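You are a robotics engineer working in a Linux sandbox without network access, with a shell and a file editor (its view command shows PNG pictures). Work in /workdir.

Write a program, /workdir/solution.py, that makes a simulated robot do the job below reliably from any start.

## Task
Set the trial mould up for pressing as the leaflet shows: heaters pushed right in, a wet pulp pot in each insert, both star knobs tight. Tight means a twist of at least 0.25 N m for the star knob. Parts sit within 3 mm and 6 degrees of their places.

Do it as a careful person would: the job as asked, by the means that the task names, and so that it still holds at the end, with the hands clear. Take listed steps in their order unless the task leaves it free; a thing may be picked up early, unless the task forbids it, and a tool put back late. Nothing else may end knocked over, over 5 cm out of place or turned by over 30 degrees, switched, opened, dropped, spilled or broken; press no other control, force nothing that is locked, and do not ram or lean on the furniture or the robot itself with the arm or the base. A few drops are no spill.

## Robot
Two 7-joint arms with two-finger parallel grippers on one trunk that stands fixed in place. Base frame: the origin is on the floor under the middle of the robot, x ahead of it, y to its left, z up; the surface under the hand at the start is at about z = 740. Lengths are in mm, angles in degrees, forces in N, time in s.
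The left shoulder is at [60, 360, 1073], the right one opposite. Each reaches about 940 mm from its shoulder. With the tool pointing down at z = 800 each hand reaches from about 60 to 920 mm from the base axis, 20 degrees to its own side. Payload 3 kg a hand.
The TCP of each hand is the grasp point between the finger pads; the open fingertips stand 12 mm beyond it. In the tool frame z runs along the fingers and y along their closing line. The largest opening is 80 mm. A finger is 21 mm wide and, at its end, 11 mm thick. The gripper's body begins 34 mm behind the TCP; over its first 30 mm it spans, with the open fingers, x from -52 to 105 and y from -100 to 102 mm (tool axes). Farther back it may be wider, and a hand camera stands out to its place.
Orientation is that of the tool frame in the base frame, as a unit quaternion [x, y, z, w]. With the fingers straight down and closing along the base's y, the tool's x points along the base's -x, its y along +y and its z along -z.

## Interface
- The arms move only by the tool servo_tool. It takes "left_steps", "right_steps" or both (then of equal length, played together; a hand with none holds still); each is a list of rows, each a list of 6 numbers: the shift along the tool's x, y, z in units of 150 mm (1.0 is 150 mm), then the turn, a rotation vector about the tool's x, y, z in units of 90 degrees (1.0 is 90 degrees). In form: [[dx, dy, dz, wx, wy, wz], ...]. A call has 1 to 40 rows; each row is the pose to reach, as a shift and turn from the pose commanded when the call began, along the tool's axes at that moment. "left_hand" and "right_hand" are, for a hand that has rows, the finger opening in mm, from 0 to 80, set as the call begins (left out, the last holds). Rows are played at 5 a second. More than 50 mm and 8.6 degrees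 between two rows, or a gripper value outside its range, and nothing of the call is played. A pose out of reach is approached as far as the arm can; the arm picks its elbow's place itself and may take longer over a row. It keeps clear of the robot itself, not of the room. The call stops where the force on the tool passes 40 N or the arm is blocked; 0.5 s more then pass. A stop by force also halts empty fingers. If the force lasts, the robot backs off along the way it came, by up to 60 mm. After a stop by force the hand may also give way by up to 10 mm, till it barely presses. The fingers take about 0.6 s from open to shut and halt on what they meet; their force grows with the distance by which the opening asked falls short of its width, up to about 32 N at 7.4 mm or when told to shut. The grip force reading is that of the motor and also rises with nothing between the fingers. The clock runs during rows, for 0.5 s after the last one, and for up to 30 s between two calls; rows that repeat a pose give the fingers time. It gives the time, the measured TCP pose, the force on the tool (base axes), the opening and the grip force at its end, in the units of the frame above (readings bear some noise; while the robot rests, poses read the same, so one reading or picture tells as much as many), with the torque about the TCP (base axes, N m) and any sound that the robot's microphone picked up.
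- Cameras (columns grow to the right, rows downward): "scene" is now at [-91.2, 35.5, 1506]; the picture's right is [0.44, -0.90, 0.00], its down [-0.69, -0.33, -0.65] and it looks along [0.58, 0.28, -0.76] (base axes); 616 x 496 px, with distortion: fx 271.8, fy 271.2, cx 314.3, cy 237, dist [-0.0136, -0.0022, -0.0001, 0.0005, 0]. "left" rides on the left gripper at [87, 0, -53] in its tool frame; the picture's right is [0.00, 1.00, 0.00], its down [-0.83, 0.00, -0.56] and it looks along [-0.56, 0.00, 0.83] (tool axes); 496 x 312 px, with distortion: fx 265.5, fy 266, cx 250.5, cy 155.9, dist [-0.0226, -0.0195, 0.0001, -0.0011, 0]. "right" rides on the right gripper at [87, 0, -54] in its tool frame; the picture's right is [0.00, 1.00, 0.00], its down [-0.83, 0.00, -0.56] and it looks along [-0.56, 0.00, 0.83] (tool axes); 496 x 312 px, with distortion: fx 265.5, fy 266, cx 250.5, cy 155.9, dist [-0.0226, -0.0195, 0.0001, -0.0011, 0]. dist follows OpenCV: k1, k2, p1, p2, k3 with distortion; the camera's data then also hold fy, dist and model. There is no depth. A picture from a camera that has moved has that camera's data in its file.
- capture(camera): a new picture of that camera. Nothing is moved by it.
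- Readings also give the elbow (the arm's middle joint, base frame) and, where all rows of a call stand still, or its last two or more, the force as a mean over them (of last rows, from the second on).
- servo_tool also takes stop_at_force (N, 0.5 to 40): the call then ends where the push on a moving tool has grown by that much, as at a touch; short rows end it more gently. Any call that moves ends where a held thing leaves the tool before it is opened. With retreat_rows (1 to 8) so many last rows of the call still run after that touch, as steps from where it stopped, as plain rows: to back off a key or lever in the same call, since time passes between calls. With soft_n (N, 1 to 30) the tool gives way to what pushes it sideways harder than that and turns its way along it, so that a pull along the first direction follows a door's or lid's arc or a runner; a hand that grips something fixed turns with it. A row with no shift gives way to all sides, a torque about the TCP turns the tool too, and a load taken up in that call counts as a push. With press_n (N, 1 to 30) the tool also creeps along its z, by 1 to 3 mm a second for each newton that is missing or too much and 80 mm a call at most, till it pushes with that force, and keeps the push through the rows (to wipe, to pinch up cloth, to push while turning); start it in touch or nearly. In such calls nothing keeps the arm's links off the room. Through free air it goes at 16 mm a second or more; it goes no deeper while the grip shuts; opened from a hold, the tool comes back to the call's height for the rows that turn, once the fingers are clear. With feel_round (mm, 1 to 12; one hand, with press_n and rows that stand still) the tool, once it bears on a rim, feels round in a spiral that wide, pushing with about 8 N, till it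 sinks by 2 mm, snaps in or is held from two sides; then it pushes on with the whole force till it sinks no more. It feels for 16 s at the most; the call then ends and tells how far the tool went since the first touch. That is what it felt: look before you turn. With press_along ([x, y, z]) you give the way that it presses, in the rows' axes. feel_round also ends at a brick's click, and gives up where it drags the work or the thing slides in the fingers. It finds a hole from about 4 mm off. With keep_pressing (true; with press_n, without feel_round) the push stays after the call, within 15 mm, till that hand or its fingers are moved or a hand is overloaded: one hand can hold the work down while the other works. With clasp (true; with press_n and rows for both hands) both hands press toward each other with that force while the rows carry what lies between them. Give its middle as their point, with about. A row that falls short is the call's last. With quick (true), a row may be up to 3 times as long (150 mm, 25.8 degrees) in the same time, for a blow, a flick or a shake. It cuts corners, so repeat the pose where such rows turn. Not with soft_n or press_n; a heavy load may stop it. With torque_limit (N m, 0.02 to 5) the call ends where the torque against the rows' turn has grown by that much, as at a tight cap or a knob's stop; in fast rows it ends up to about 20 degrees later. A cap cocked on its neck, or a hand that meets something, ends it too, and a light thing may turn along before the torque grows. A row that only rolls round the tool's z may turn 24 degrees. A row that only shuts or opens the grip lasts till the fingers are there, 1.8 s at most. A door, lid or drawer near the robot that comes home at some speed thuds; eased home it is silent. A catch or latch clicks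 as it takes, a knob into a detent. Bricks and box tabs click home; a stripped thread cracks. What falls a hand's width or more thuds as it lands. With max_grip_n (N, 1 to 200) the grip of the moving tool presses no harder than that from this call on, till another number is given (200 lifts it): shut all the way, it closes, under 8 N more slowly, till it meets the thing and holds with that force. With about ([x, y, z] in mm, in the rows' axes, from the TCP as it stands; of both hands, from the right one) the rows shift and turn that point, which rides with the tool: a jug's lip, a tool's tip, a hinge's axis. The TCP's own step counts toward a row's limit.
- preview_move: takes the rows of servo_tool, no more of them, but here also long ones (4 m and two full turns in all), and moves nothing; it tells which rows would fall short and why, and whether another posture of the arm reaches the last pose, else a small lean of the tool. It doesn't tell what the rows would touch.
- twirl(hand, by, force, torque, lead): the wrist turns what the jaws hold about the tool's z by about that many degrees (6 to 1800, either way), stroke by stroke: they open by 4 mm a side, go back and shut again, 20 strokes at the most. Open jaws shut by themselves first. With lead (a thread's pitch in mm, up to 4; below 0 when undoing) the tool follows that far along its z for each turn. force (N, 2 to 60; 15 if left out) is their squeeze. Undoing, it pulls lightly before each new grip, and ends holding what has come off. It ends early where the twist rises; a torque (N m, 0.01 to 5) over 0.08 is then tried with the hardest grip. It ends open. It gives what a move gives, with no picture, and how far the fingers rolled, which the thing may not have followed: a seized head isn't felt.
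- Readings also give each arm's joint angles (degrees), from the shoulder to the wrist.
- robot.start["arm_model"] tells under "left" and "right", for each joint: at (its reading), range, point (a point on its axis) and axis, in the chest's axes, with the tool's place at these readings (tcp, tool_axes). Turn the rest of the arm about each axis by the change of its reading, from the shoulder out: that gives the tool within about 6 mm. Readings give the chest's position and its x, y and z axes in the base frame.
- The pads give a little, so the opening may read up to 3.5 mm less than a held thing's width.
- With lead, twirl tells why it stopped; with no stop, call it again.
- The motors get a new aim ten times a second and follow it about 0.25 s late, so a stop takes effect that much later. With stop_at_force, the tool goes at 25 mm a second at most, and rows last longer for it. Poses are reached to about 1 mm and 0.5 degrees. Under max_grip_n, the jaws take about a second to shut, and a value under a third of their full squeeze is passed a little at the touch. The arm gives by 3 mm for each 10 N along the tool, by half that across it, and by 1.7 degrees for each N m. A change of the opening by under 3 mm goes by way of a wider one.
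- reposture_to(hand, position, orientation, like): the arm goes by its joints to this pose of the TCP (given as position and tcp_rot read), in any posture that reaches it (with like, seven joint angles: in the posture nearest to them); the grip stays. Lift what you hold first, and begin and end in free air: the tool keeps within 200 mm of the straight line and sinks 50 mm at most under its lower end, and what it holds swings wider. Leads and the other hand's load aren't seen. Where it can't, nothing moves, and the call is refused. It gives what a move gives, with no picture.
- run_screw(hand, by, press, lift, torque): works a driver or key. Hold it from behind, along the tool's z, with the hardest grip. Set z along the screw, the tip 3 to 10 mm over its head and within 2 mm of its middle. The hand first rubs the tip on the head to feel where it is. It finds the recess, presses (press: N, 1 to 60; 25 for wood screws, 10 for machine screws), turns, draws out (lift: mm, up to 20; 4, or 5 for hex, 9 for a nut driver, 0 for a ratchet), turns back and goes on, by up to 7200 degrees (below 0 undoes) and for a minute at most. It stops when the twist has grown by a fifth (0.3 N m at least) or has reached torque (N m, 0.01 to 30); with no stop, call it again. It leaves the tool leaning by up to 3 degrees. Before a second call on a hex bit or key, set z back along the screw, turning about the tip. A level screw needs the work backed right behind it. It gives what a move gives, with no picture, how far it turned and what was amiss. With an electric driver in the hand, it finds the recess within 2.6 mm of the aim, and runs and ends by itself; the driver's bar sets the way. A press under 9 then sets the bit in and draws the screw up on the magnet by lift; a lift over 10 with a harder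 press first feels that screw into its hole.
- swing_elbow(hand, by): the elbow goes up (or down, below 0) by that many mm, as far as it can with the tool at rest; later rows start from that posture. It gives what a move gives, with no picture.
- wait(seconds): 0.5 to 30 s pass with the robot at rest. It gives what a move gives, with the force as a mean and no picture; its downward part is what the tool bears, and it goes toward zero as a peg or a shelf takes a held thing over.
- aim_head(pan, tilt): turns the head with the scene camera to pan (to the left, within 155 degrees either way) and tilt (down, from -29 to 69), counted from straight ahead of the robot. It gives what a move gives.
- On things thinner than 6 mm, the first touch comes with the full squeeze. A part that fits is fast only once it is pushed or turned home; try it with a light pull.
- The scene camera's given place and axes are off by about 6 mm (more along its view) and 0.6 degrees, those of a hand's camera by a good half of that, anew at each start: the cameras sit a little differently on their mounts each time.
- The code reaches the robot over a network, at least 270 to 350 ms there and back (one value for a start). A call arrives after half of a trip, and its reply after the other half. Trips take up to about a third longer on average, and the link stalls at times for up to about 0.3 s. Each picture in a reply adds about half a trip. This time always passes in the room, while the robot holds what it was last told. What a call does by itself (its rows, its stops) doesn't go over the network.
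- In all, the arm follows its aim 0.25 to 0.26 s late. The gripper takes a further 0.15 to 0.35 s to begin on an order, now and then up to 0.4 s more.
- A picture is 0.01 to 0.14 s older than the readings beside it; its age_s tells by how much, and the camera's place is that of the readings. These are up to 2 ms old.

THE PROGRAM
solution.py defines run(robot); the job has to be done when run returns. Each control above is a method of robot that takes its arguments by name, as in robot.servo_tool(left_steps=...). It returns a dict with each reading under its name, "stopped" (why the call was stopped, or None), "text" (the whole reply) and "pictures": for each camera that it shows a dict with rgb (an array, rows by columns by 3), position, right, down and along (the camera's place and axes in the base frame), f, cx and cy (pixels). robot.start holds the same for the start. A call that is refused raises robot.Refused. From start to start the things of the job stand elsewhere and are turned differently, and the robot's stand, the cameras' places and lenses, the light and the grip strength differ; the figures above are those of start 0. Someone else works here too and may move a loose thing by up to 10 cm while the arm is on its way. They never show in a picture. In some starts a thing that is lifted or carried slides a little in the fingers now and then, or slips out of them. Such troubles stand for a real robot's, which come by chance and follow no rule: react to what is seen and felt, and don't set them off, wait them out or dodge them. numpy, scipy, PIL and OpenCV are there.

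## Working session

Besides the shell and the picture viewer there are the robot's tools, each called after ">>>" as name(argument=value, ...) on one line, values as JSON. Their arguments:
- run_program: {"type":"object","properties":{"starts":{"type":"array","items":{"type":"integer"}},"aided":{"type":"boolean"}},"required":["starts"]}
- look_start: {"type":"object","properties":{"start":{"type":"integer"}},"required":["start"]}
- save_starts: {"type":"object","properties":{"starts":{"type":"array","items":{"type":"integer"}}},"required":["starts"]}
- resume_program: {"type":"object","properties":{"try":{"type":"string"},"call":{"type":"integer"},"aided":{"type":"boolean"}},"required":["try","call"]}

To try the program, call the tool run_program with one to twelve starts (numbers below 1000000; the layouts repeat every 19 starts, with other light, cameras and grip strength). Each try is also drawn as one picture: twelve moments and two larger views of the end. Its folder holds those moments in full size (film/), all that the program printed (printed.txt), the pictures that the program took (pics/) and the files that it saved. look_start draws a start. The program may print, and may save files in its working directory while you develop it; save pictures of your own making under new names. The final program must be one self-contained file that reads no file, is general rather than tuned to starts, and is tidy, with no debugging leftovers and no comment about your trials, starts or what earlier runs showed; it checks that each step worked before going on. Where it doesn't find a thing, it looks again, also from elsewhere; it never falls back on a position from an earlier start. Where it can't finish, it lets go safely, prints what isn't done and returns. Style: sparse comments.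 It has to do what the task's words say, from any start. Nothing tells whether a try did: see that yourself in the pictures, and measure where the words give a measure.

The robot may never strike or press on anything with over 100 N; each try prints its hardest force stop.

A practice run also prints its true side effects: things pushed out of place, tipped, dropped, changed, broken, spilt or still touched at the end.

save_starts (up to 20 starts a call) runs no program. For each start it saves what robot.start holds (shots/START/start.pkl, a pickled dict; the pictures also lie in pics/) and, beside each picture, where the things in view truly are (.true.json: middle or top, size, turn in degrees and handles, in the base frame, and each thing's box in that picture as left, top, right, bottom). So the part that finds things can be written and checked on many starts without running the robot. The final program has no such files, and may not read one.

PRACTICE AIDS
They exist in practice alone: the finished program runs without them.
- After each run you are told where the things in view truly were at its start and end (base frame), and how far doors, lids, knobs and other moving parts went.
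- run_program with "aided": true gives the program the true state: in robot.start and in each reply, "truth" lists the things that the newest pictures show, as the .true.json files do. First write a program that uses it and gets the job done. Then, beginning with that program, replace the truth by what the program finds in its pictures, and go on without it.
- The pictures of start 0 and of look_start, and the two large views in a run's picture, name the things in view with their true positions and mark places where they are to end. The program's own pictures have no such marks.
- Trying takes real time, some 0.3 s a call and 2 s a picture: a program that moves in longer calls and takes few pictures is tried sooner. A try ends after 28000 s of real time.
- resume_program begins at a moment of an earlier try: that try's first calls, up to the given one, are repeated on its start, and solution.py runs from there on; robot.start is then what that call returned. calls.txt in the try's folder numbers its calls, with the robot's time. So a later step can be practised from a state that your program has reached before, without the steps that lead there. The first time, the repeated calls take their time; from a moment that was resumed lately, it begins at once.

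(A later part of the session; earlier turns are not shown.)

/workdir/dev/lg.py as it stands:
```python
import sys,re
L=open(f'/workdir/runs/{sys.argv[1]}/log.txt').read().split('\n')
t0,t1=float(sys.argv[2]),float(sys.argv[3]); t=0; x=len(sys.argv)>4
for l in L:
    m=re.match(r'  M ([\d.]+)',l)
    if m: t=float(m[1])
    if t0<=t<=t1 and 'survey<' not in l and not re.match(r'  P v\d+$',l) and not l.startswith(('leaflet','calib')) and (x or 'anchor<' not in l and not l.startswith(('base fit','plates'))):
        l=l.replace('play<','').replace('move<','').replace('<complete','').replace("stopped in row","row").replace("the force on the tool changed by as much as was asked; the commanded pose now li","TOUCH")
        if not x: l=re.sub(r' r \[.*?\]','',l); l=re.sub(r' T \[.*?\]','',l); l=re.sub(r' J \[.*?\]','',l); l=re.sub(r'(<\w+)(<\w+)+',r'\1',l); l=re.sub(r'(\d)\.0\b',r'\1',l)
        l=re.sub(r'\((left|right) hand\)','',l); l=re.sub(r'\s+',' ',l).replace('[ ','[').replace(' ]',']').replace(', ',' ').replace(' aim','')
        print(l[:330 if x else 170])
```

```bash
cd /workdir && for d in runs/057_*; do echo == $d; ls -l --time-style=full-iso $d | awk '{print $7,$9}' | sort | sed -n '2p' ; ls -l --time-style=full-iso $d | awk '{print $7,$9}' | sort | tail -4; ls $d/pics | wc -l; grep "twirl\|feel\|fit_knob" $d/log.txt | grep -v "travel\|anchor\|present" | cut -c1-95,215-420; done
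```

```text
== runs/057_start118
21:33:34.443408462 solution.py
22:02:18.157624995 v093.pkl
22:02:27.861786674 pics
22:02:27.899728024 v094.pkl
22:05:30.222123611 log.txt
194
  M 831.4 r play<touch<fit_knob<advance aim [504.9 -10.  852.2] 90 0 0 d [-0.4  0.3  6.2] r [ 0 (right hand): the force on the tool changed by as much as was asked; the commanded pose now l']
  M 837.6 r play<fit_knob<advance<persist aim [504.9 -10.  858.4] 90 0 0 d [-0.5  0.3  0. ] r [ent since the first touch: [0.0, 0.0, 0.0]', 'stopped in row 4 (right hand): it sank and bears again, or is held from two sides; the commanded pose is now t']
  M 839.3 r play<set_fingers<release<fit_knob aim [504.4  -9.7 858.4] 90 0 -0 d [0. 0. 0.] r [ 
  M 844.4 r play<touch<tighten<fit_knob aim [504.9  -9.6 858. ] 90 0 0 d [0.4 0.7 0.2] r [ 0.1 
  M 904.6 r twirl<tighten<fit_knob<advance aim [504.9  -9.6 858. ] 90 0 0 d [ 0.3 -0.3 -2.5] r d: 900.0', 'strokes: 6']
  M 975.4 r twirl<tighten<fit_knob<advance aim [504.9  -9.6 855.5] -91 0 0 d [ 0.3 -0.8 -3.5] rled: 900.0', 'strokes: 6']
  M 1037.0 r twirl<tighten<fit_knob<advance aim [504.9  -9.6 853. ] -91 0 0 d [-0.2 -0.7 -0.3] lled: 373.0', 'strokes: 6', 'stopped: the twist at the wrist rose to the torque asked for']
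  M 1067.4 r play<touch<fit_knob<advance aim [504.8 210.8 852.4] 90 0 0 d [0.2 0.  6.6] r [ 0.1ht hand): the force on the tool changed by as much as was asked; the commanded pose now l']
  M 1084.8 r play<fit_knob<advance<persist aim [504.8 210.8 859. ] 90 0 0 d [ 0.3  0.  -0.1] r l went since the first touch: [0.1, 0.0, -0.1]']
  M 1087.5 r play<set_fingers<release<fit_knob aim [505.1 210.8 858.9] 93 0 -0 d [0. 0. 0.] r [
  M 1092.6 r play<touch<tighten<fit_knob aim [504.8 210.4 858. ] 90 0 0 d [0.6 0.3 0.4] r [0.2 
  M 1162.5 r twirl<tighten<fit_knob<advance aim [504.8 210.4 858. ] 90 0 0 d [-0.3 -1.1 -1.7] r00.0', 'strokes: 7']
== runs/057_start121
21:33:36.638140547 solution.py
22:02:10.714697394 v106.pkl
22:02:23.704433218 pics
22:02:23.734277563 v107.pkl
22:04:56.538122450 log.txt
220
  M 844.3 r play<touch<fit_knob<advance aim [504.9  91.1 851. ] 90 0 0 d [0.7 0.3 9. ] r [0.1 0hand): the force on the tool changed by as much as was asked; the commanded pose now l']
  M 848.3 r play<fit_knob<advance<persist aim [504.9  91.1 860. ] 90 0 0 d [0.7 0.3 0. ] r [ 0.since the first touch: [0.0, 0.0, 0.0]', 'stopped in row 4 (right hand): it sank and bears again, or is held from two sides; the commanded pose is now t']
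  M 850.2 r play<set_fingers<release<fit_knob aim [505.6  91.4 860. ] 90 0 -0 d [0. 0. 0.] r [ 
  M 855.3 r play<touch<tighten<fit_knob aim [504.9  91.1 858. ] 90 0 0 d [ 0.2 -1.1  0.7] r [ 0
  M 925.4 r twirl<tighten<fit_knob<advance aim [504.9  91.1 858. ] 90 0 0 d [-0.4 -1.5 -1.8] r d: 900.0', 'strokes: 7']
  M 997.2 r twirl<tighten<fit_knob<advance aim [504.9  91.1 856.2] 89 0 0 d [ 0.6 -1.1 -2. ] r : 900.0', 'strokes: 7']
  M 1041.1 r twirl<tighten<fit_knob<advance aim [504.9  91.1 854.2] 87 0 0 d [ 0.6 -1.  -0.9] rd: 354.0', 'strokes: 5', 'stopped: the twist at the wrist rose to the torque asked for']
  M 1083.5 l play<touch<fit_knob<advance aim [504.7 310.8 851.4] -90 0 0 d [ 0.4 -0.2  6.9] r [(left hand): the force on the tool changed by as much as was asked; the commanded pose now li']
  M 1089.5 l play<fit_knob<advance<persist aim [504.7 310.8 858.3] -90 0 0 d [ 0.4 -0.1 -0.1] rwent since the first touch: [0.0, 0.0, -0.1]', 'stopped in row 4 (left hand): it sank and bears again, or is held from two sides; the commanded pose is now th']
  M 1091.3 l play<set_fingers<release<fit_knob aim [505.1 310.7 858.2] -91 0 -0 d [ 0.1 -0.1  0
  M 1096.4 l play<touch<tighten<fit_knob aim [504.7 311.1 858. ] -90 0 0 d [-0.9  0.4 -0.7] r [
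  M 1165.7 l twirl<tighten<fit_knob<advance aim [504.7 311.1 858. ] -90 0 0 d [ 0.4 -0.8 -2.6] 900.0', 'strokes: 7']
== runs/057_start122
21:34:06.901288435 solution.py
22:02:25.277176410 v092.pkl
22:02:34.580017546 pics
22:02:34.609184068 v093.pkl
22:04:47.950122154 log.txt
192
  M 859.6 r play<touch<fit_knob<advance aim [505.2  -9.2 851.4] 90 0 0 d [ 0.1 -0.4  8. ] r [ 0right hand): the force on the tool changed by as much as was asked; the commanded pose now l']
  M 865.2 r play<fit_knob<advance<persist aim [505.2  -9.2 859.4] 90 0 0 d [ 0.1 -0.4  0. ] r [went since the first touch: [0.0, 0.0, 0.0]', 'stopped in row 4 (right hand): it sank and bears again, or is held from two sides; the commanded pose is now t']
  M 867.1 r play<set_fingers<release<fit_knob aim [505.3  -9.6 859.4] 90 0 -0 d [0. 0. 0.] r [ 
  M 872.2 r play<touch<tighten<fit_knob aim [505.2  -9.3 858. ] 90 0 0 d [ 0.4 -0.  -1.1] r [ 0
  M 928.6 r twirl<tighten<fit_knob<advance aim [505.2  -9.3 858. ] 90 0 0 d [-0.2 -0.7 -3.4] r olled: 900.0', 'strokes: 6']
  M 995.4 r twirl<tighten<fit_knob<advance aim [505.2  -9.3 854.6] -91 0 0 d [-0.1 -0.9 -0.4] r00.0', 'strokes: 6']
  M 1063.7 r twirl<tighten<fit_knob<advance aim [505.2  -9.3 854.2] -91 0 0 d [ 0.9 -0.7  1.3] led: 653.0', 'strokes: 6', 'stopped: the twist at the wrist rose to the torque asked for']
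  M 1095.8 r play<touch<fit_knob<advance aim [505.2 209.7 851.2] 90 0 0 d [-0.3 -1.1  8. ] r [ ight hand): the force on the tool changed by as much as was asked; the commanded pose now l']
  M 1101.1 r play<fit_knob<advance<persist aim [505.2 209.7 859.2] 90 0 0 d [-0.3 -0.6 -0.3] r went since the first touch: [0.0, 0.5, -0.3]', 'stopped in row 4 (right hand): it sank and bears again, or is held from two sides; the commanded pose is now t']
  M 1103.0 r play<set_fingers<release<fit_knob aim [504.9 209.1 858.9] 91 0 -0 d [0. 0. 0.] r [
  M 1108.0 r play<touch<tighten<fit_knob aim [505.2 210.6 858. ] 90 0 0 d [ 0.5 -0.3  0.3] r [ 
  M 1173.4 r twirl<tighten<fit_knob<advance aim [505.2 210.6 858. ] 90 0 0 d [ 0.8 -0.6 -3.9] r 900.0', 'strokes: 7']
== runs/057_start127
21:34:03.231541459 solution.py
22:06:06.188727905 pics
22:06:06.222859395 v089.pkl
22:06:07.350124891 printed.txt
22:06:12.630125073 log.txt
184
  M 743.0 r play<touch<fit_knob<advance aim [504.3  40.4 852.4] 90 0 0 d [ 1.3 -1.2  7.2] r [ 0right hand): the force on the tool changed by as much as was asked; the commanded pose now l']
  M 748.5 r play<fit_knob<advance<persist aim [504.3  40.4 859.6] 90 0 0 d [ 1.3 -1.2  0. ] r [nt since the first touch: [0.0, 0.0, 0.0]', 'stopped in row 4 (right hand): it sank and bears again, or is held from two sides; the commanded pose is now t']
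  M 750.4 r play<set_fingers<release<fit_knob aim [505.6  39.2 859.6] 90 0 -0 d [0. 0. 0.] r [-
  M 755.4 r play<touch<tighten<fit_knob aim [504.3  40.1 858. ] 90 0 0 d [ 0.9 -0.7 -0.4] r [ 0
  M 814.6 r twirl<tighten<fit_knob<advance aim [504.3  40.1 858. ] 90 0 0 d [ 0.9  0.9 -2.6] r led: 900.0', 'strokes: 6']
  M 884.6 r twirl<tighten<fit_knob<advance aim [504.3  40.1 855.4] -91 0 0 d [ 1.1  1.7 -3.7] rd: 900.0', 'strokes: 6']
  M 938.4 r twirl<tighten<fit_knob<advance aim [504.3  40.1 853. ] -91 0 0 d [ 0.7  0.8 -1.2] red: 390.0', 'strokes: 5', 'stopped: the twist at the wrist rose to the torque asked for']
  M 969.1 r play<touch<fit_knob<advance aim [505.1 260.  851.9] 90 0 0 d [ 0.3 -0.7  7.4] r [ 0(right hand): the force on the tool changed by as much as was asked; the commanded pose now l']
  M 986.6 r play<fit_knob<advance<persist aim [505.1 260.  859.3] 90 0 0 d [ 0.3 -0.7 -0.1] r [nce the first touch: [0.0, -0.1, -0.1]']
  M 988.9 r play<set_fingers<release<fit_knob aim [505.4 259.3 859.2] 92 1 0 d [0. 0. 0.] r [-0
  M 994.0 r play<touch<tighten<fit_knob aim [505.1 259.9 858. ] 90 0 0 d [-0.6  1.6 -1.1] r [0.
  M 1063.2 r twirl<tighten<fit_knob<advance aim [505.1 259.9 858. ] 90 0 0 d [ 0.9  0.4 -5.1] r 900.0', 'strokes: 7']
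  M 1134.3 r twirl<tighten<fit_knob<advance aim [505.1 259.9 853. ] 88 0 0 d [-1.1 -0.5 -1.8] r 900.0', 'strokes: 7']
  M 1180.5 r twirl<tighten<fit_knob<advance aim [505.1 259.9 853. ] 86 0 0 d [ 0.4  0.1 -1.3] rd: 427.0', 'strokes: 5', 'stopped: the twist at the wrist rose to the torque asked for']
== runs/057_start128
21:33:32.246029905 solution.py
21:59:58.999334211 v078.pkl
22:00:12.252400804 pics
22:00:12.282954729 v079.pkl
22:05:03.678122697 log.txt
164
  M 736.5 r play<touch<fit_knob<advance aim [505.   -9.8 851.5] 90 0 0 d [0.  0.2 8.7] r [ 0.  ight hand): the force on the tool changed by as much as was asked; the commanded pose now l']
  M 742.6 r play<fit_knob<advance<persist aim [505.   -9.8 860.2] 90 0 0 d [0.  0.2 0. ] r [ 0. since the first touch: [0.0, 0.0, 0.0]', 'stopped in row 4 (right hand): it sank and bears again, or is held from two sides; the commanded pose is now t']
  M 744.4 r play<set_fingers<release<fit_knob aim [505.   -9.6 860.2] 90 0 -0 d [0.1 0.  0. ] r
  M 749.2 r play<touch<tighten<fit_knob aim [505.  -10.4 858. ] 90 0 0 d [ 1.5 -0.4  1.5] r [-0
  M 807.0 r twirl<tighten<fit_knob<advance aim [505.  -10.4 858. ] 90 0 0 d [ 0.3 -0.2 -1.7] r ed: 900.0', 'strokes: 6']
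  M 875.4 r twirl<tighten<fit_knob<advance aim [505.  -10.4 856.3] -91 0 0 d [-0.2  1.1 -2.3] r900.0', 'strokes: 6']
  M 937.8 r twirl<tighten<fit_knob<advance aim [505.  -10.4 854. ] -91 0 0 d [ 0.8 -0.6  0.7] rolled: 730.0', 'strokes: 5']
  M 961.3 r twirl<tighten<fit_knob<advance aim [505.  -10.4 854. ] -102 0 0 d [-0.5 -0.1  0.3] led: 2.0', 'strokes: 2', 'stopped: the twist at the wrist rose to the torque asked for']
  M 992.7 r play<touch<fit_knob<advance aim [504.7 210.7 852.4] 90 0 0 d [-0.1 -0.1  6.9] r [-0right hand): the force on the tool changed by as much as was asked; the commanded pose now ']
  M 1001.6 r play<fit_knob<advance<persist aim [504.7 210.7 859.3] 90 0 0 d [-0.  -0.1 -0.1] r went since the first touch: [0.1, 0.0, -0.1]', 'stopped in row 4 (right hand): it sank and bears again, or is held from two sides; the commanded pose is now t']
  M 1003.4 r play<set_fingers<release<fit_knob aim [504.7 210.6 859.2] 89 0 0 d [0. 0. 0.] r [ 
  M 1008.2 r play<touch<tighten<fit_knob aim [504.7 209.6 858. ] 90 0 0 d [ 0.3  0.3 -1. ] r [-
  M 1075.1 r twirl<tighten<fit_knob<advance aim [504.7 209.6 858. ] 90 0 0 d [ 0.4 -0.1 -2.8] red: 900.0', 'strokes: 7']
  M 1143.6 r twirl<tighten<fit_knob<advance aim [504.7 209.6 855.2] 89 0 0 d [ 0.5  1.3 -4.1] r 900.0', 'strokes: 7']
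== runs/057_start132
21:33:35.774997751 solution.py
22:01:01.595408173 v088.pkl
22:01:13.362131493 pics
22:01:13.393368334 v089.pkl
22:05:50.202124300 log.txt
184
  M 774.3 r play<touch<fit_knob<advance aim [555.4 140.8 853.4] 90 0 0 d [-0.6  0.3  8.4] r [-0ight hand): the force on the tool changed by as much as was asked; the commanded pose now l']
  M 780.6 r play<fit_knob<advance<persist aim [555.4 140.8 861.8] 90 0 0 d [-0.6  0.1 -0.2] r [nt since the first touch: [0.0, -0.2, -0.1]', 'stopped in row 4 (right hand): it sank and bears again, or is held from two sides; the commanded pose is now t']
  M 782.5 r play<set_fingers<release<fit_knob aim [554.8 140.9 861.6] 90 0 0 d [0. 0. 0.] r [-0
  M 787.5 r play<touch<tighten<fit_knob aim [555.4 140.4 858. ] 90 0 0 d [ 0.6 -0.1 -2. ] r [ 0
  M 854.0 r twirl<tighten<fit_knob<advance aim [555.4 140.4 858. ] 90 0 0 d [-0.4 -0.2 -3.7] r 900.0', 'strokes: 7']
  M 920.8 r twirl<tighten<fit_knob<advance aim [555.4 140.4 854.3] 90 0 0 d [-1.  -0.2 -2.8] r  900.0', 'strokes: 7']
  M 962.0 r twirl<tighten<fit_knob<advance aim [555.4 140.4 853. ] 89 0 0 d [-0.9 -0.2 -2. ] r led: 406.0', 'strokes: 5', 'stopped: the twist at the wrist rose to the torque asked for']
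  M 1008.0 l play<touch<fit_knob<advance aim [554.7 359.2 851.9] -90 0 0 d [0.2 0.1 6.4] r [ 0.left hand): the force on the tool changed by as much as was asked; the commanded pose now li']
  M 1013.8 l play<fit_knob<advance<persist aim [554.7 359.2 858.3] -90 0 0 d [ 0.2 -0.  -0.1] rool went since the first touch: [0.0, 0.0, 0.0]', 'stopped in row 4 (left hand): it sank and bears again, or is held from two sides; the commanded pose is now th']
  M 1015.6 l play<set_fingers<release<fit_knob aim [554.9 359.2 858.2] -90 -0 0 d [0. 0. 0.] r 
  M 1020.6 l play<touch<tighten<fit_knob aim [554.7 360.  858. ] -90 0 0 d [-1.1 -0.9  0.5] r [
  M 1086.8 l twirl<tighten<fit_knob<advance aim [554.7 360.  858. ] -90 0 0 d [-0.1 -0.4 -1.2] led: 900.0', 'strokes: 7']
  M 1153.7 l twirl<tighten<fit_knob<advance aim [554.7 360.  856.8] -90 0 0 d [ 0.5 -1.2 -3. ] : 900.0', 'strokes: 7']
```

```bash
cd /workdir && for d in runs/053_*; do echo == $d; ls -l --time-style=full-iso $d | awk '{print $7,$9}' | sort | sed -n '2p' ; ls -l --time-style=full-iso $d | awk '{print $7,$9}' | sort | tail -2; done; tail -12 runs/057_start127/log.txt | cut -c1-260
```

```text
== runs/053_start102
00:00:00.000000000 calls.txt
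20:37:59.177942637 log.txt
20:38:58.593944685 film
== runs/053_start103
00:00:00.000000000 calls.txt
20:19:17.077903965 log.txt
20:20:05.357905629 film
== runs/053_start107
00:00:00.000000000 calls.txt
20:48:34.501964534 log.txt
20:49:51.017967171 film
== runs/053_start113
00:00:00.000000000 calls.txt
20:05:47.067025523 log.txt
20:06:55.155027869 film
misplaced star knob [array([ 0.27, -1.66,  0.  ])]
  M 1194.9 r play<move<travel<park aim [ 400. -500.  980.] -0 0 0 d [-1.  -0.9 -0.2] r [ 0.1 -0.   0. ] F [-0.1, 0.2, 0.4] T [-0.02, -0.03, -0.03] w 80.1 0.0 J [-11, -25, -12, 158, -7, 46, -18] 
  M 1196.0 l anchor<travel<view_base<review aim [392. 650. 980.] -0 0 0 d [ 0.2 -0.3 -0.7] r [-0.1  0.1  0. ] F [0.1, -0.2, 0.3] T [-0.04, 0.02, 0.05] w 79.9 0.1 J [-24, -11, -18, 145, -5, 46, -38] 
  M 1201.4 l play<move<travel<view_base aim [429.9 149.9 895. ] -0 0 0 d [ 1.3 -0.9  0.3] r [-0.1  0.1  0.1] F [0.7, 0.0, 0.2] T [-0.01, 0.01, 0.04] w 79.9 0.0 J [8, -2, 22, 151, 2, 30, 28] 
  P v089
base fit [504.02 149.28   0.05   0.03] 0.87 58
misplaced heater [array([-1.05, -0.74, -0.  ])]
misplaced heater [array([-0.89, -0.43, -0.  ])]
misplaced heater [array([-0.76, -0.23, -0.  ])]
misplaced sensor [array([-1.62,  0.43,  0.  ])]
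  M 1204.7 l anchor<travel<park<leave aim [429.9 149.9 895. ] -0 0 0 d [ 0.2 -0.8  0.1] r [-0.1  0.1  0.1] F [0.2, -0.6, -0.1] T [0.04, 0.01, 0.03] w 79.9 0.1 J [26, -2, 4, 152, 0, 30, 29] 
  M 1210.1 l play<move<travel<park aim [392. 650. 980.] -0 0 0 d [-0.2  1.   0.4] r [-0.2  0.1  0. ] F [-0.1, -0.2, 0.4] T [-0.04, 0.01, -0.02] w 79.9 0.0 J [-4, -13, -38, 145, -11, 46, -33] 
```

>>> run_program(starts=[141,151,134,148], aided=true)

```text
start 141: the program ran to its end; ended at 2617 s after 833 calls; force stops 0; side effects: none; picture: runs/058_start141/film.png
truly, at the start (base frame, mm): cartridge heater middle [395.0, -107.0, 764.0], turned -89.0 degrees; cavity insert middle [354.0, 228.0, 760.0], turned 20.0 degrees; wet pulp pot middle [486.0, 284.0, 756.0], turned 177.0 degrees; cartridge heater middle [396.0, -165.0, 764.0], turned -89.0 degrees; cavity insert middle [323.0, 374.0, 760.0], turned 86.0 degrees; wet pulp pot middle [396.0, 370.0, 756.0], turned -96.0 degrees; cartridge heater middle [397.0, -223.0, 764.0], turned -89.0 degrees; cavity insert middle [392.0, 568.0, 760.0], turned -122.0 degrees; wet pulp pot middle [393.0, 453.0, 756.0], turned -107.0 degrees; heat sensor middle [482.0, -229.0, 759.0], turned -40.0 degrees; punch plate middle [614.0, 397.0, 763.0], turned -70.0 degrees; stop sleeve middle [543.0, -73.0, 758.0], turned -59.0 degrees; stop sleeve middle [360.0, 118.0, 758.0], turned -41.0 degrees; star knob middle [533.0, -320.0, 749.0], turned -107.0 degrees; star knob middle [620.0, -208.0, 749.0], turned 94.0 degrees; white sensor block middle [395.0, -310.0, 749.0], turned -90.0 degrees
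truly, at the end (base frame, mm): cartridge heater middle [477.0, 164.0, 764.0], turned -90.0 degrees; cavity insert middle [505.0, 164.0, 800.0], turned -34.0 degrees; wet pulp pot middle [505.0, 163.0, 810.0], turned 147.0 degrees; cartridge heater middle [477.0, 100.0, 764.0], turned -90.0 degrees; cavity insert middle [505.0, 101.0, 800.0], turned 35.0 degrees; wet pulp pot middle [505.0, 100.0, 810.0], turned -96.0 degrees; cartridge heater middle [477.0, 36.0, 764.0], turned -90.0 degrees; cavity insert middle [505.0, 36.0, 800.0], turned -122.0 degrees; wet pulp pot middle [506.0, 36.0, 810.0], turned -108.0 degrees; heat sensor middle [466.0, 68.0, 800.0], turned -121.0 degrees; punch plate middle [614.0, 397.0, 763.0], turned -70.0 degrees; stop sleeve middle [505.0, -10.0, 810.0], turned -78.0 degrees; stop sleeve middle [531.0, -218.0, 753.0], turned -31.0 degrees; star knob middle [533.0, -320.0, 749.0], turned -107.0 degrees; star knob middle [620.0, -208.0, 749.0], turned 94.0 degrees; white sensor block middle [395.0, -310.0, 749.0], turned -90.0 degrees
111 SB the sleeve slipped from the fingers
1230 SB the sleeve can't be taken up
1503 SB the sleeve can't be taken up
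1785 SB the sleeve can't be taken up
2052 SB the sleeve can't be taken up
2328 SB the sleeve can't be taken up
2604 SB the sleeve can't be taken up
Stopped, as the sleeve can't be taken up. Not fitted: sleeve, punch plate, star knob, star knob.

start 151: the program ran to its end; ended at 1234 s after 363 calls; force stops 0; side effects: none; picture: runs/058_start151/film.png
truly, at the start (base frame, mm): cartridge heater middle [495.0, 45.0, 764.0], turned -68.0 degrees; cavity insert middle [411.0, 433.0, 760.0], turned -1.0 degrees; wet pulp pot middle [510.0, 429.0, 756.0], turned -120.0 degrees; cartridge heater middle [516.0, -9.0, 764.0], turned -68.0 degrees; cavity insert middle [398.0, 513.0, 760.0], turned -28.0 degrees; wet pulp pot middle [501.0, 549.0, 756.0], turned -99.0 degrees; cartridge heater middle [538.0, -63.0, 764.0], turned -68.0 degrees; cavity insert middle [383.0, 669.0, 760.0], turned 38.0 degrees; wet pulp pot middle [507.0, 689.0, 756.0], turned -164.0 degrees; heat sensor middle [456.0, 131.0, 759.0], turned -162.0 degrees; punch plate middle [685.0, 612.0, 765.0], turned 43.0 degrees; stop sleeve middle [670.0, 227.0, 758.0], turned 4.0 degrees; stop sleeve middle [655.0, -118.0, 758.0], turned -177.0 degrees; star knob middle [520.0, -164.0, 749.0], turned 146.0 degrees; star knob middle [715.0, -193.0, 749.0], turned -29.0 degrees; mould base middle [555.0, 250.0, 794.0], turned -90.0 degrees
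truly, at the end (base frame, mm): cartridge heater middle [527.0, 250.0, 764.0], turned -90.0 degrees; cavity insert middle [555.0, 315.0, 800.0], turned -1.0 degrees; wet pulp pot middle [555.0, 185.0, 810.0], turned -129.0 degrees; cartridge heater middle [527.0, 186.0, 764.0], turned -90.0 degrees; cavity insert middle [555.0, 186.0, 800.0], turned -29.0 degrees; wet pulp pot middle [555.0, 249.0, 810.0], turned -104.0 degrees; cartridge heater middle [527.0, 314.0, 764.0], turned -90.0 degrees; cavity insert middle [555.0, 250.0, 800.0], turned 31.0 degrees; wet pulp pot middle [555.0, 315.0, 810.0], turned -164.0 degrees; heat sensor middle [516.0, 218.0, 800.0], turned 105.0 degrees; punch plate middle [555.0, 250.0, 818.0], turned 90.0 degrees; stop sleeve middle [555.0, 360.0, 810.0], turned 84.0 degrees; stop sleeve middle [555.0, 140.0, 810.0], turned -177.0 degrees; star knob middle [555.0, 360.0, 846.0], turned 111.0 degrees; star knob middle [555.0, 140.0, 846.0], turned -23.0 degrees; white plate rest middle [662.0, 577.0, 758.0], turned -101.0 degrees
354 SB the insert slipped from the fingers
The mould is set up for pressing.

start 134: the program ran to its end; ended at 1683 s after 501 calls; force stops 0; side effects: none; picture: runs/058_start134/film.png
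truly, at the start (base frame, mm): cartridge heater middle [536.0, -7.0, 764.0], turned -55.0 degrees; cavity insert middle [461.0, 432.0, 760.0], turned -23.0 degrees; wet pulp pot middle [475.0, 312.0, 756.0], turned -50.0 degrees; cartridge heater middle [569.0, -55.0, 764.0], turned -55.0 degrees; cavity insert middle [460.0, 507.0, 760.0], turned -90.0 degrees; wet pulp pot middle [571.0, 420.0, 756.0], turned -58.0 degrees; cartridge heater middle [603.0, -102.0, 764.0], turned -55.0 degrees; cavity insert middle [431.0, 596.0, 760.0], turned -33.0 degrees; wet pulp pot middle [552.0, 627.0, 756.0], turned -67.0 degrees; heat sensor middle [432.0, 161.0, 759.0], turned 98.0 degrees; punch plate middle [630.0, 637.0, 758.0], turned -82.0 degrees; stop sleeve middle [494.0, 167.0, 758.0], turned 18.0 degrees; stop sleeve middle [741.0, -95.0, 758.0], turned 96.0 degrees; star knob middle [574.0, -259.0, 749.0], turned -144.0 degrees; star knob middle [827.0, -118.0, 749.0], turned -69.0 degrees; mould base middle [605.0, 200.0, 794.0], turned -90.0 degrees
truly, at the end (base frame, mm): cartridge heater middle [577.0, 264.0, 764.0], turned -90.0 degrees; cavity insert middle [605.0, 199.0, 800.0], turned -23.0 degrees; wet pulp pot middle [605.0, 200.0, 810.0], turned -50.0 degrees; cartridge heater middle [577.0, 200.0, 764.0], turned -90.0 degrees; cavity insert middle [605.0, 264.0, 800.0], turned -60.0 degrees; wet pulp pot middle [605.0, 136.0, 810.0], turned -58.0 degrees; cartridge heater middle [577.0, 136.0, 764.0], turned -90.0 degrees; cavity insert middle [605.0, 136.0, 800.0], turned 56.0 degrees; wet pulp pot middle [605.0, 264.0, 810.0], turned -27.0 degrees; heat sensor middle [566.0, 168.0, 800.0], turned 99.0 degrees; punch plate middle [605.0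, 200.0, 818.0], turned 90.0 degrees; stop sleeve middle [605.0, 90.0, 810.0], turned -62.0 degrees; stop sleeve middle [605.0, 310.0, 810.0], turned -48.0 degrees; star knob middle [605.0, 90.0, 846.0], turned -135.0 degrees; star knob middle [605.0, 310.0, 846.0], turned -70.0 degrees; white sensor block middle [495.0, -210.0, 749.0], turned -90.0 degrees
376 SB the insert isn't seen in its seat
1402 SB the star knob can't be brought to its seat
The mould is set up for pressing.

start 148: the program ran to its end; ended at 1295 s after 393 calls; force stops 0; side effects: none; picture: runs/058_start148/film.png
truly, at the start (base frame, mm): cartridge heater middle [362.0, -31.0, 764.0], turned -82.0 degrees; cavity insert middle [387.0, 268.0, 760.0], turned -56.0 degrees; wet pulp pot middle [489.0, 377.0, 756.0], turned 51.0 degrees; cartridge heater middle [369.0, -89.0, 764.0], turned -82.0 degrees; cavity insert middle [372.0, 380.0, 760.0], turned -144.0 degrees; wet pulp pot middle [421.0, 472.0, 756.0], turned 160.0 degrees; cartridge heater middle [377.0, -146.0, 764.0], turned -82.0 degrees; cavity insert middle [511.0, 646.0, 760.0], turned 128.0 degrees; wet pulp pot middle [417.0, 585.0, 756.0], turned 10.0 degrees; heat sensor middle [660.0, 5.0, 759.0], turned 6.0 degrees; punch plate middle [642.0, 447.0, 758.0], turned -105.0 degrees; stop sleeve middle [709.0, -184.0, 758.0], turned -125.0 degrees; stop sleeve middle [580.0, -56.0, 758.0], turned -150.0 degrees; star knob middle [485.0, -220.0, 749.0], turned 162.0 degrees; star knob middle [551.0, -241.0, 749.0], turned 121.0 degrees; mould leaflet middle [828.0, 123.0, 873.0], turned -97.0 degrees
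truly, at the end (base frame, mm): cartridge heater middle [477.0, 150.0, 764.0], turned -90.0 degrees; cavity insert middle [505.0, 214.0, 800.0], turned -6.0 degrees; wet pulp pot middle [505.0, 214.0, 810.0], turned 93.0 degrees; cartridge heater middle [477.0, 86.0, 764.0], turned -90.0 degrees; cavity insert middle [505.0, 150.0, 800.0], turned -144.0 degrees; wet pulp pot middle [506.0, 86.0, 810.0], turned 161.0 degrees; cartridge heater middle [477.0, 214.0, 764.0], turned -90.0 degrees; cavity insert middle [505.0, 86.0, 800.0], turned 127.0 degrees; wet pulp pot middle [504.0, 150.0, 810.0], turned 10.0 degrees; heat sensor middle [466.0, 118.0, 800.0], turned 97.0 degrees; punch plate middle [505.0, 150.0, 818.0], turned -90.0 degrees; stop sleeve middle [505.0, 260.0, 810.0], turned -126.0 degrees; stop sleeve middle [505.0, 40.0, 810.0], turned -139.0 degrees; star knob middle [505.0, 40.0, 846.0], turned 139.0 degrees; star knob middle [505.0, 260.0, 846.0], turned 132.0 degrees; white sensor block middle [395.0, -260.0, 749.0], turned -90.0 degrees
642 SB the punch plate slipped from the fingers
The mould is set up for pressing.
```

```bash
cd /workdir && grep -n "SETBACK\|^grasp\|^sight\|set down\|BENCH\|STEP" runs/058_start141/log.txt | cut -c1-260 | sed -n '1,22p'; echo ...; grep -n "SETBACK\|^grasp\|^sight\|set down\|BENCH\|STEP" runs/058_start141/log.txt | cut -c1-260 | awk '/STEP 11/{f=1} f' | head -50
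```

```text
32:BENCH [504.96  99.98   0.  ] 0.0 [('heater', [362.0, -224.0, 764.0], 3, 0, 0), ('heater', [361.0, -166.0, 764.0], 2, 0, 0), ('heater', [359.0, -106.0, 764.0], 3, 0, 0), ('sensor', [481.0, -229.0, 740.0], 0, 0, 0), ('insert', [324.0, 373.0, 740.0], 0, 0, 0),
33:STEP 0 heater (-63.0, 64.0, 764.0)
34:grasp right insert [354.22 229.37 770.   120.    -0.     0.  ] 0 3
39:sight insert [353.43 227.54 740.  ] [-0.79 -1.83  0.  ] 0.9 [0. 0. 0.]
40:grasp right insert [353.43 227.54 770.   120.    -0.     0.  ] 0 3
45:set down insert [632.    32.   771.54 -15.     0.     0.  ] [633.46  31.61 740.  ] -15.0 0.0
50:grasp right sleeve [359.41 119.46 770.   150.    -0.     0.  ] 0 4
54:sight sleeve [360.68 116.87 740.  ] [ 1.27 -2.59  0.  ] 0.89 [0. 0. 0.]
55:grasp right sleeve [360.68 116.87 770.   150.    -0.     0.  ] 0 5
60:set down sleeve [616.   112.   771.12 -30.     0.     0.  ] [616. 112. 740.] 330.0 0.0
62:SETBACK the sleeve slipped from the fingers
103:BENCH [505.   100.07   0.  ] -0.0 [('heater', [361.0, -167.0, 764.0], 3, 0, 0), ('heater', [362.0, -224.0, 764.0], 3, 0, 0), ('heater', [359.0, -109.0, 764.0], 3, 0, 0), ('sensor', [480.0, -229.0, 740.0], 0, 0, 0), ('insert', [324.0, 374.0, 740.0], 0, 0, 0
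104:STEP 0 heater (-63.0, 64.0, 764.0)
130:grasp right sleeve [507.19 105.5  808.81  77.47 -25.     0.  ] 65.0003921180683 312
137:sight sleeve [501.86  72.9  804.2 ] [ 1.17 -3.32 -0.  ] 0.72 [82.36 90.    0.  ]
138:grasp right sleeve [505.85 102.63 808.81  82.36 -25.     0.  ] 65.00125383670856 317
143:set down sleeve [ 632.   -304.    756.95  -52.64  -25.      0.  ] [ 613.6 -279.9  752.2] -52.64050894650369 90.0
149:grasp right heater [ 359.42 -108.59  767.5     3.46   -0.      0.  ] 0 10
153:sight heater [ 358.83 -109.25  763.99] [-0.59 -0.66 -0.  ] 0.61 [1.25 0.02 0.  ]
154:grasp right heater [ 358.83 -109.25  767.49    1.25   -0.      0.  ] 0 11
179:STEP 1 heater (-63.0, 0.0, 764.0)
181:grasp right heater [ 360.01 -166.61  767.5     1.14   -0.01    0.  ] 0 12
...
489:STEP 11 sleeve (0.0, 110.0, 792.0)
490:grasp right sleeve [ 631.81 -303.75  756.73  127.36   24.      0.  ] -66.0 70
494:sight sleeve [ 635.5  -309.74  752.23] [ 21.9  -29.84   0.03] 0.96 [127.64  89.98   0.  ]
495:grasp right sleeve [ 617.18 -285.99  753.5   127.64   -0.      0.  ] 89.98452188029637 156
499:sight sleeve [ 637.97 -309.63  752.18] [ 2.47  0.11 -0.05] 0.93 [128.15  90.01   0.  ]
500:grasp right sleeve [ 619.44 -286.04  753.5   128.15   -0.      0.  ] 90.01094079583999 133
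505:set down sleeve [ 536.   -160.    753.8    38.15    0.      0.  ] [ 512.89 -178.16  752.2 ] 38.15242938090495 90.0
510:grasp left sleeve [ 536.48 -159.62  756.73 -141.85   24.      0.  ] -66.0 74
518:sight sleeve [ 544.39 -153.27  752.18] [31.51 24.89 -0.02] 0.95 [218.  90.   0.]
519:grasp left sleeve [ 520.75 -171.74  753.5  -142.     -0.      0.  ] 90.00368110311116 156
523:sight sleeve [ 542.87 -154.99  752.21] [-1.52 -1.72  0.03] 0.88 [217.67  89.98   0.  ]
524:grasp left sleeve [ 519.13 -173.32  753.5  -142.33   -0.      0.  ] 89.97861385629442 133
529:set down sleeve [ 552.   -160.    754.33   37.67    0.      0.  ] [ 527.95 -178.57  752.2 ] 37.674917731643745 89.97861385629442
535:grasp left sleeve [ 551.69 -160.24  756.73 -142.33   24.      0.  ] -65.97861385629442 69
541:sight sleeve [ 562.21 -119.57  752.2 ] [34.26 59.   -0.  ] 0.71 [91.15 90.    0.  ]
542:grasp right sleeve [561.61 -89.58 753.5   91.15  -0.     0.  ] 89.99909917361339 177
549:sight sleeve [ 563.15 -122.18  752.2 ] [ 0.94 -2.61  0.  ] 0.93 [104.06  89.99   0.  ]
550:grasp right sleeve [555.86 -93.08 753.5  104.06  -0.     0.  ] 89.98570839551965 159
554:sight sleeve [ 563.27 -121.56  752.21] [0.12 0.63 0.01] 0.92 [104.13  89.97   0.  ]
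555:grasp right sleeve [555.94 -92.47 753.5  104.13  -0.     0.  ] 89.9655161789019 147
560:set down sleeve [ 536.   -208.    752.65   59.13    0.      0.  ] [ 520.91 -233.24  752.2 ] 59.132279819469574 89.9655161789019
565:grasp left sleeve [ 536.3  -207.49  756.73 -120.87   24.      0.  ] -65.9655161789019 81
572:sight sleeve [ 540.66 -201.9   752.2 ] [19.75 31.34  0.  ] 0.93 [239.26  89.99   0.  ]
573:grasp right sleeve [ 525.33 -227.69  753.5    59.26   -0.      0.  ] -89.99349746913116 157
579:sight sleeve [ 521.15 -235.58  752.18] [-19.51 -33.68  -0.02] 0.95 [58.71 90.    0.  ]
580:grasp left sleeve [ 536.73 -209.94  756.73 -121.29   24.      0.  ] -66.00366706061973 108
586:sight sleeve [ 540.54 -201.54  752.23] [19.39 34.03  0.05] 0.95 [238.93  89.98   0.  ]
587:grasp right sleeve [ 525.05 -227.24  753.5    58.93   -0.      0.  ] -89.98334366775438 157
593:sight sleeve [ 520.79 -233.62  752.21] [-19.75 -32.07  -0.01] 0.94 [58.39 89.99  0.  ]
594:grasp left sleeve [ 536.51 -208.07  756.73 -121.61   24.      0.  ] -65.99355039005995 107
600:sight sleeve [ 541.08 -200.96  752.2 ] [20.29 32.66 -0.01] 0.95 [239.39  89.99   0.  ]
601:grasp right sleeve [ 525.8  -226.78  753.5    59.39    0.      0.  ] -89.99233590689464 157
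607:sight sleeve [ 520.91 -233.77  752.22] [-20.17 -32.81   0.02] 0.94 [58.1  89.99  0.  ]
608:grasp left sleeve [ 536.76 -208.31  756.73 -121.9    24.      0.  ] -65.99010023694112 107
614:sight sleeve [ 539.95 -203.61  752.23] [19.04 30.16  0.01] 0.95 [238.96  89.98   0.  ]
615:grasp right sleeve [ 524.48 -229.32  753.5    58.96   -0.      0.  ] -89.98215373281755 157
621:sight sleeve [ 521.08 -233.32  752.21] [-18.87 -29.7   -0.02] 0.94 [58.5  89.99  0.  ]
622:grasp left sleeve [ 536.76 -207.74  756.73 -121.5    24.      0.  ] -65.99027842486512 104
628:sight sleeve [ 539.47 -204.17  752.24] [18.39 29.15  0.03] 0.95 [239.03  89.99   0.  ]
629:grasp right sleeve [ 524.04 -229.89  753.5    59.03   -0.      0.  ] -89.98530821425061 157
635:sight sleeve [ 520.2  -235.37  752.19] [-19.27 -31.19  -0.05] 0.94 [58.81 90.01  0.  ]
636:grasp left sleeve [ 535.73 -209.7   756.73 -121.19   24.      0.  ] -66.00526345930592 105
642:sight sleeve [ 539.87 -202.14  752.22] [19.67 33.23  0.02] 0.96 [238.89  89.98   0.  ]
643:grasp right sleeve [ 524.37 -227.83  753.5    58.89    0.      0.  ] -89.9800184420469 157
649:sight sleeve [ 521.35 -234.1   752.19] [-18.52 -31.96  -0.02] 0.94 [58.57 90.    0.  ]
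650:SETBACK the sleeve can't be taken up
689:BENCH [504.67 100.53   0.  ] -0.0 [('sleeve', [540.0, -205.0, 752.0], 239, 90, 0), ('r knob', [533.0, -321.0, 740.0], 0, 0, 0), ('r knob', [619.0, -209.0, 740.0], 0, 0, 0), (' plate', [615.0, 396.0, 781.0], -70, 2, 1)]
690:STEP 11 sleeve (0.0, 110.0, 792.0)
706:grasp right sleeve [ 524.08 -230.29  753.5    58.99    0.      0.  ] -90.00016209910234 132
712:sight sleeve [ 520.96 -232.71  752.22] [-18.58 -28.14   0.02] 0.95 [58.53 89.98  0.  ]
```

View /workdir/runs/058_start141/film.png

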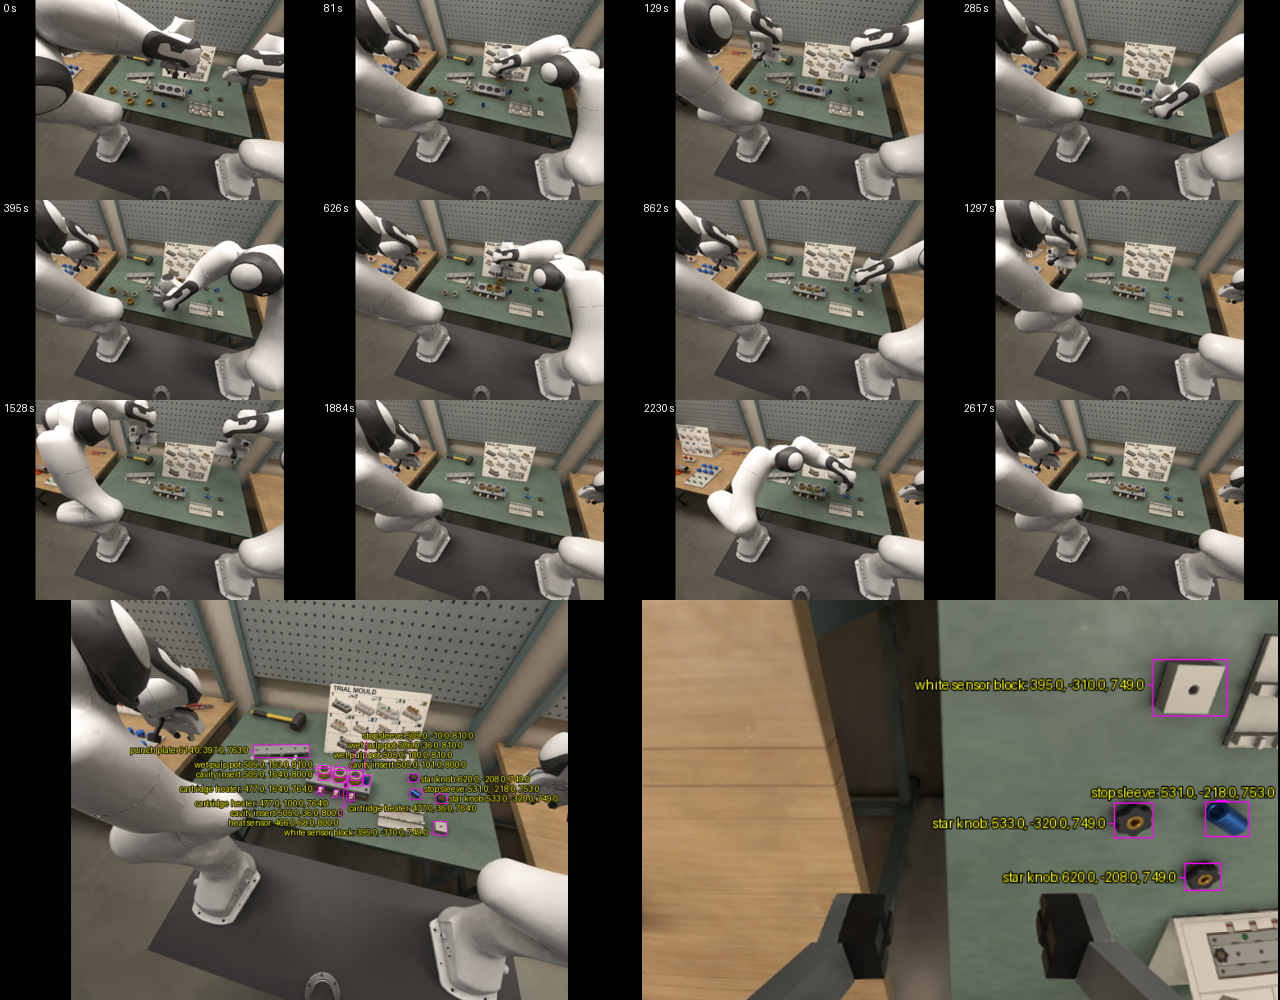

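```bash
cd /workdir && for d in runs/058_*; do echo == $d; ls -l --time-style=full-iso $d | awk '{print $7,$9}' | grep "solution.py\|log.txt"; done; grep -n "SETBACK" runs/058_start134/log.txt; python3 dev/lg.py 058_start134 345 400 | cut -c1-250 | head -60
```

```text
== runs/058_start134
23:09:56.530256861 log.txt
22:15:07.332601145 solution.py
== runs/058_start141
23:14:11.230265639 log.txt
22:15:07.236123639 solution.py
== runs/058_start148
22:50:08.086215902 log.txt
22:15:04.980001754 solution.py
== runs/058_start151
22:48:45.918213070 log.txt
22:15:06.994444802 solution.py
221:SETBACK the insert isn't seen in its seat
655:SETBACK the star knob can't be brought to its seat
 M 345 l touch<fit_upright [604.1 139.5 802.9] -90 0 0 d [0.4 -0.1 18.6] F [0.2 -0.5 -4.5] w 51.1 25.3 ['row 5 : TOUCH']
 M 346.7 l fit_upright<advance [604.1 139.5 821.5] -90 0 0 d [0.9 0. -0.5] F [-1.5 -1.4 5.8] w 51.1 24.8 
 M 348.1 l touch<fit_upright [605. 139.5 802.9] -90 -0 -0 d [-0.1 0. 17.8] F [-0.6 -0.5 -2.4] w 51.1 24.7 ['row 3 : TOUCH']
 M 355.4 l fit_upright<advance [605. 139.5 820.7] -90 -0 -0 d [-0.2 -4.4 -3.] F [-0.4 -0.6 -4] w 51.1 25.3 ['the left tool went since the first touch: [0.2 -3.8 -2.2]' 'r
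 M 357.2 l touch<fit_upright [604.8 135.1 802.9] -89 -0 -0 d [-0.7 -0.7 10.7] F [-0.6 -0.1 -2.7] w 51.1 24.7 ['row 5 : TOUCH']
 M 362.6 l fit_upright<advance [604.8 135.1 813.6] -89 -0 -0 d [-0.4 -0.7 -0.3] F [-0.3 -1.2 -2] w 51.1 24.8 ['the left tool went since the first touch: [0.4 0.1 -0.3]' '
 M 364.4 l touch<fit_upright [604.4 134.4 802.9] -89 -0 -1 d [0. 0.1 10.4] F [1 -1 -2.2] w 51.1 24.5 ['row 4 : TOUCH']
 M 366.3 l set_fingers<release [604.4 134.4 813.3] -89 -0 -1 d [-0.1 0.1 0.] F [-0.3 0.2 -0.3] w 66 0 
 M 367.9 l glide<rise [604.4 134.4 890.] -89 -0 -1 d [0.5 -0.5 0.9] F [0.4 0.1 -0.2] w 66 0.1 
 M 371.1 l travel<view_base [604.1 174.1 915.] -90 0 0 d [1.5 -0.1 1.5] F [0.2 -0.1 -0.2] w 79.7 0.1 
 P v036 heater [577 200 764] y-90 t90 insert [605 134 804] y-32 t9 sensor [566 168 800] y99 t0 d base [605 200 794] y-90 t0
misplaced insert [array([1.12 -4.76 0.])]
 M 373.5 l travel<view_base [629.5 148.4 915.] -90 0 0 d [0.8 -0.5 0.3] F [-0.5 -0.4 0.3] w 79.7 0 
 P v037 insert [605 134 804] y-32 t9
misplaced insert [array([-0.05 -9.59 0.])]
 M 376.1 l travel<view_base [574.4 188.1 915.] -90 0 0 d [0.2 -0.9 -0.1] F [0.3 -0.1 0.2] w 79.7 0.1 
 P v038 heater [577 200 764] y-90 t90 sensor [566 168 800] y99 t0 d base [605 200 794] y-90 t0
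misplaced insert [array([0.49 -3.78 0.])]
SETBACK the insert isn't seen in its seat
 M 382.2 l travel<park [392. 650. 980.] -0 0 0 d [0.7 0.7 0.9] F [0.9 1.2 0.1] w 79.7 0 
 P v041 insert [461 432 760] y-23 t0
 P v042 block [495 -210 749] y-90 t0
 P v043 lp pot [571 420 756] y-58 t0
```

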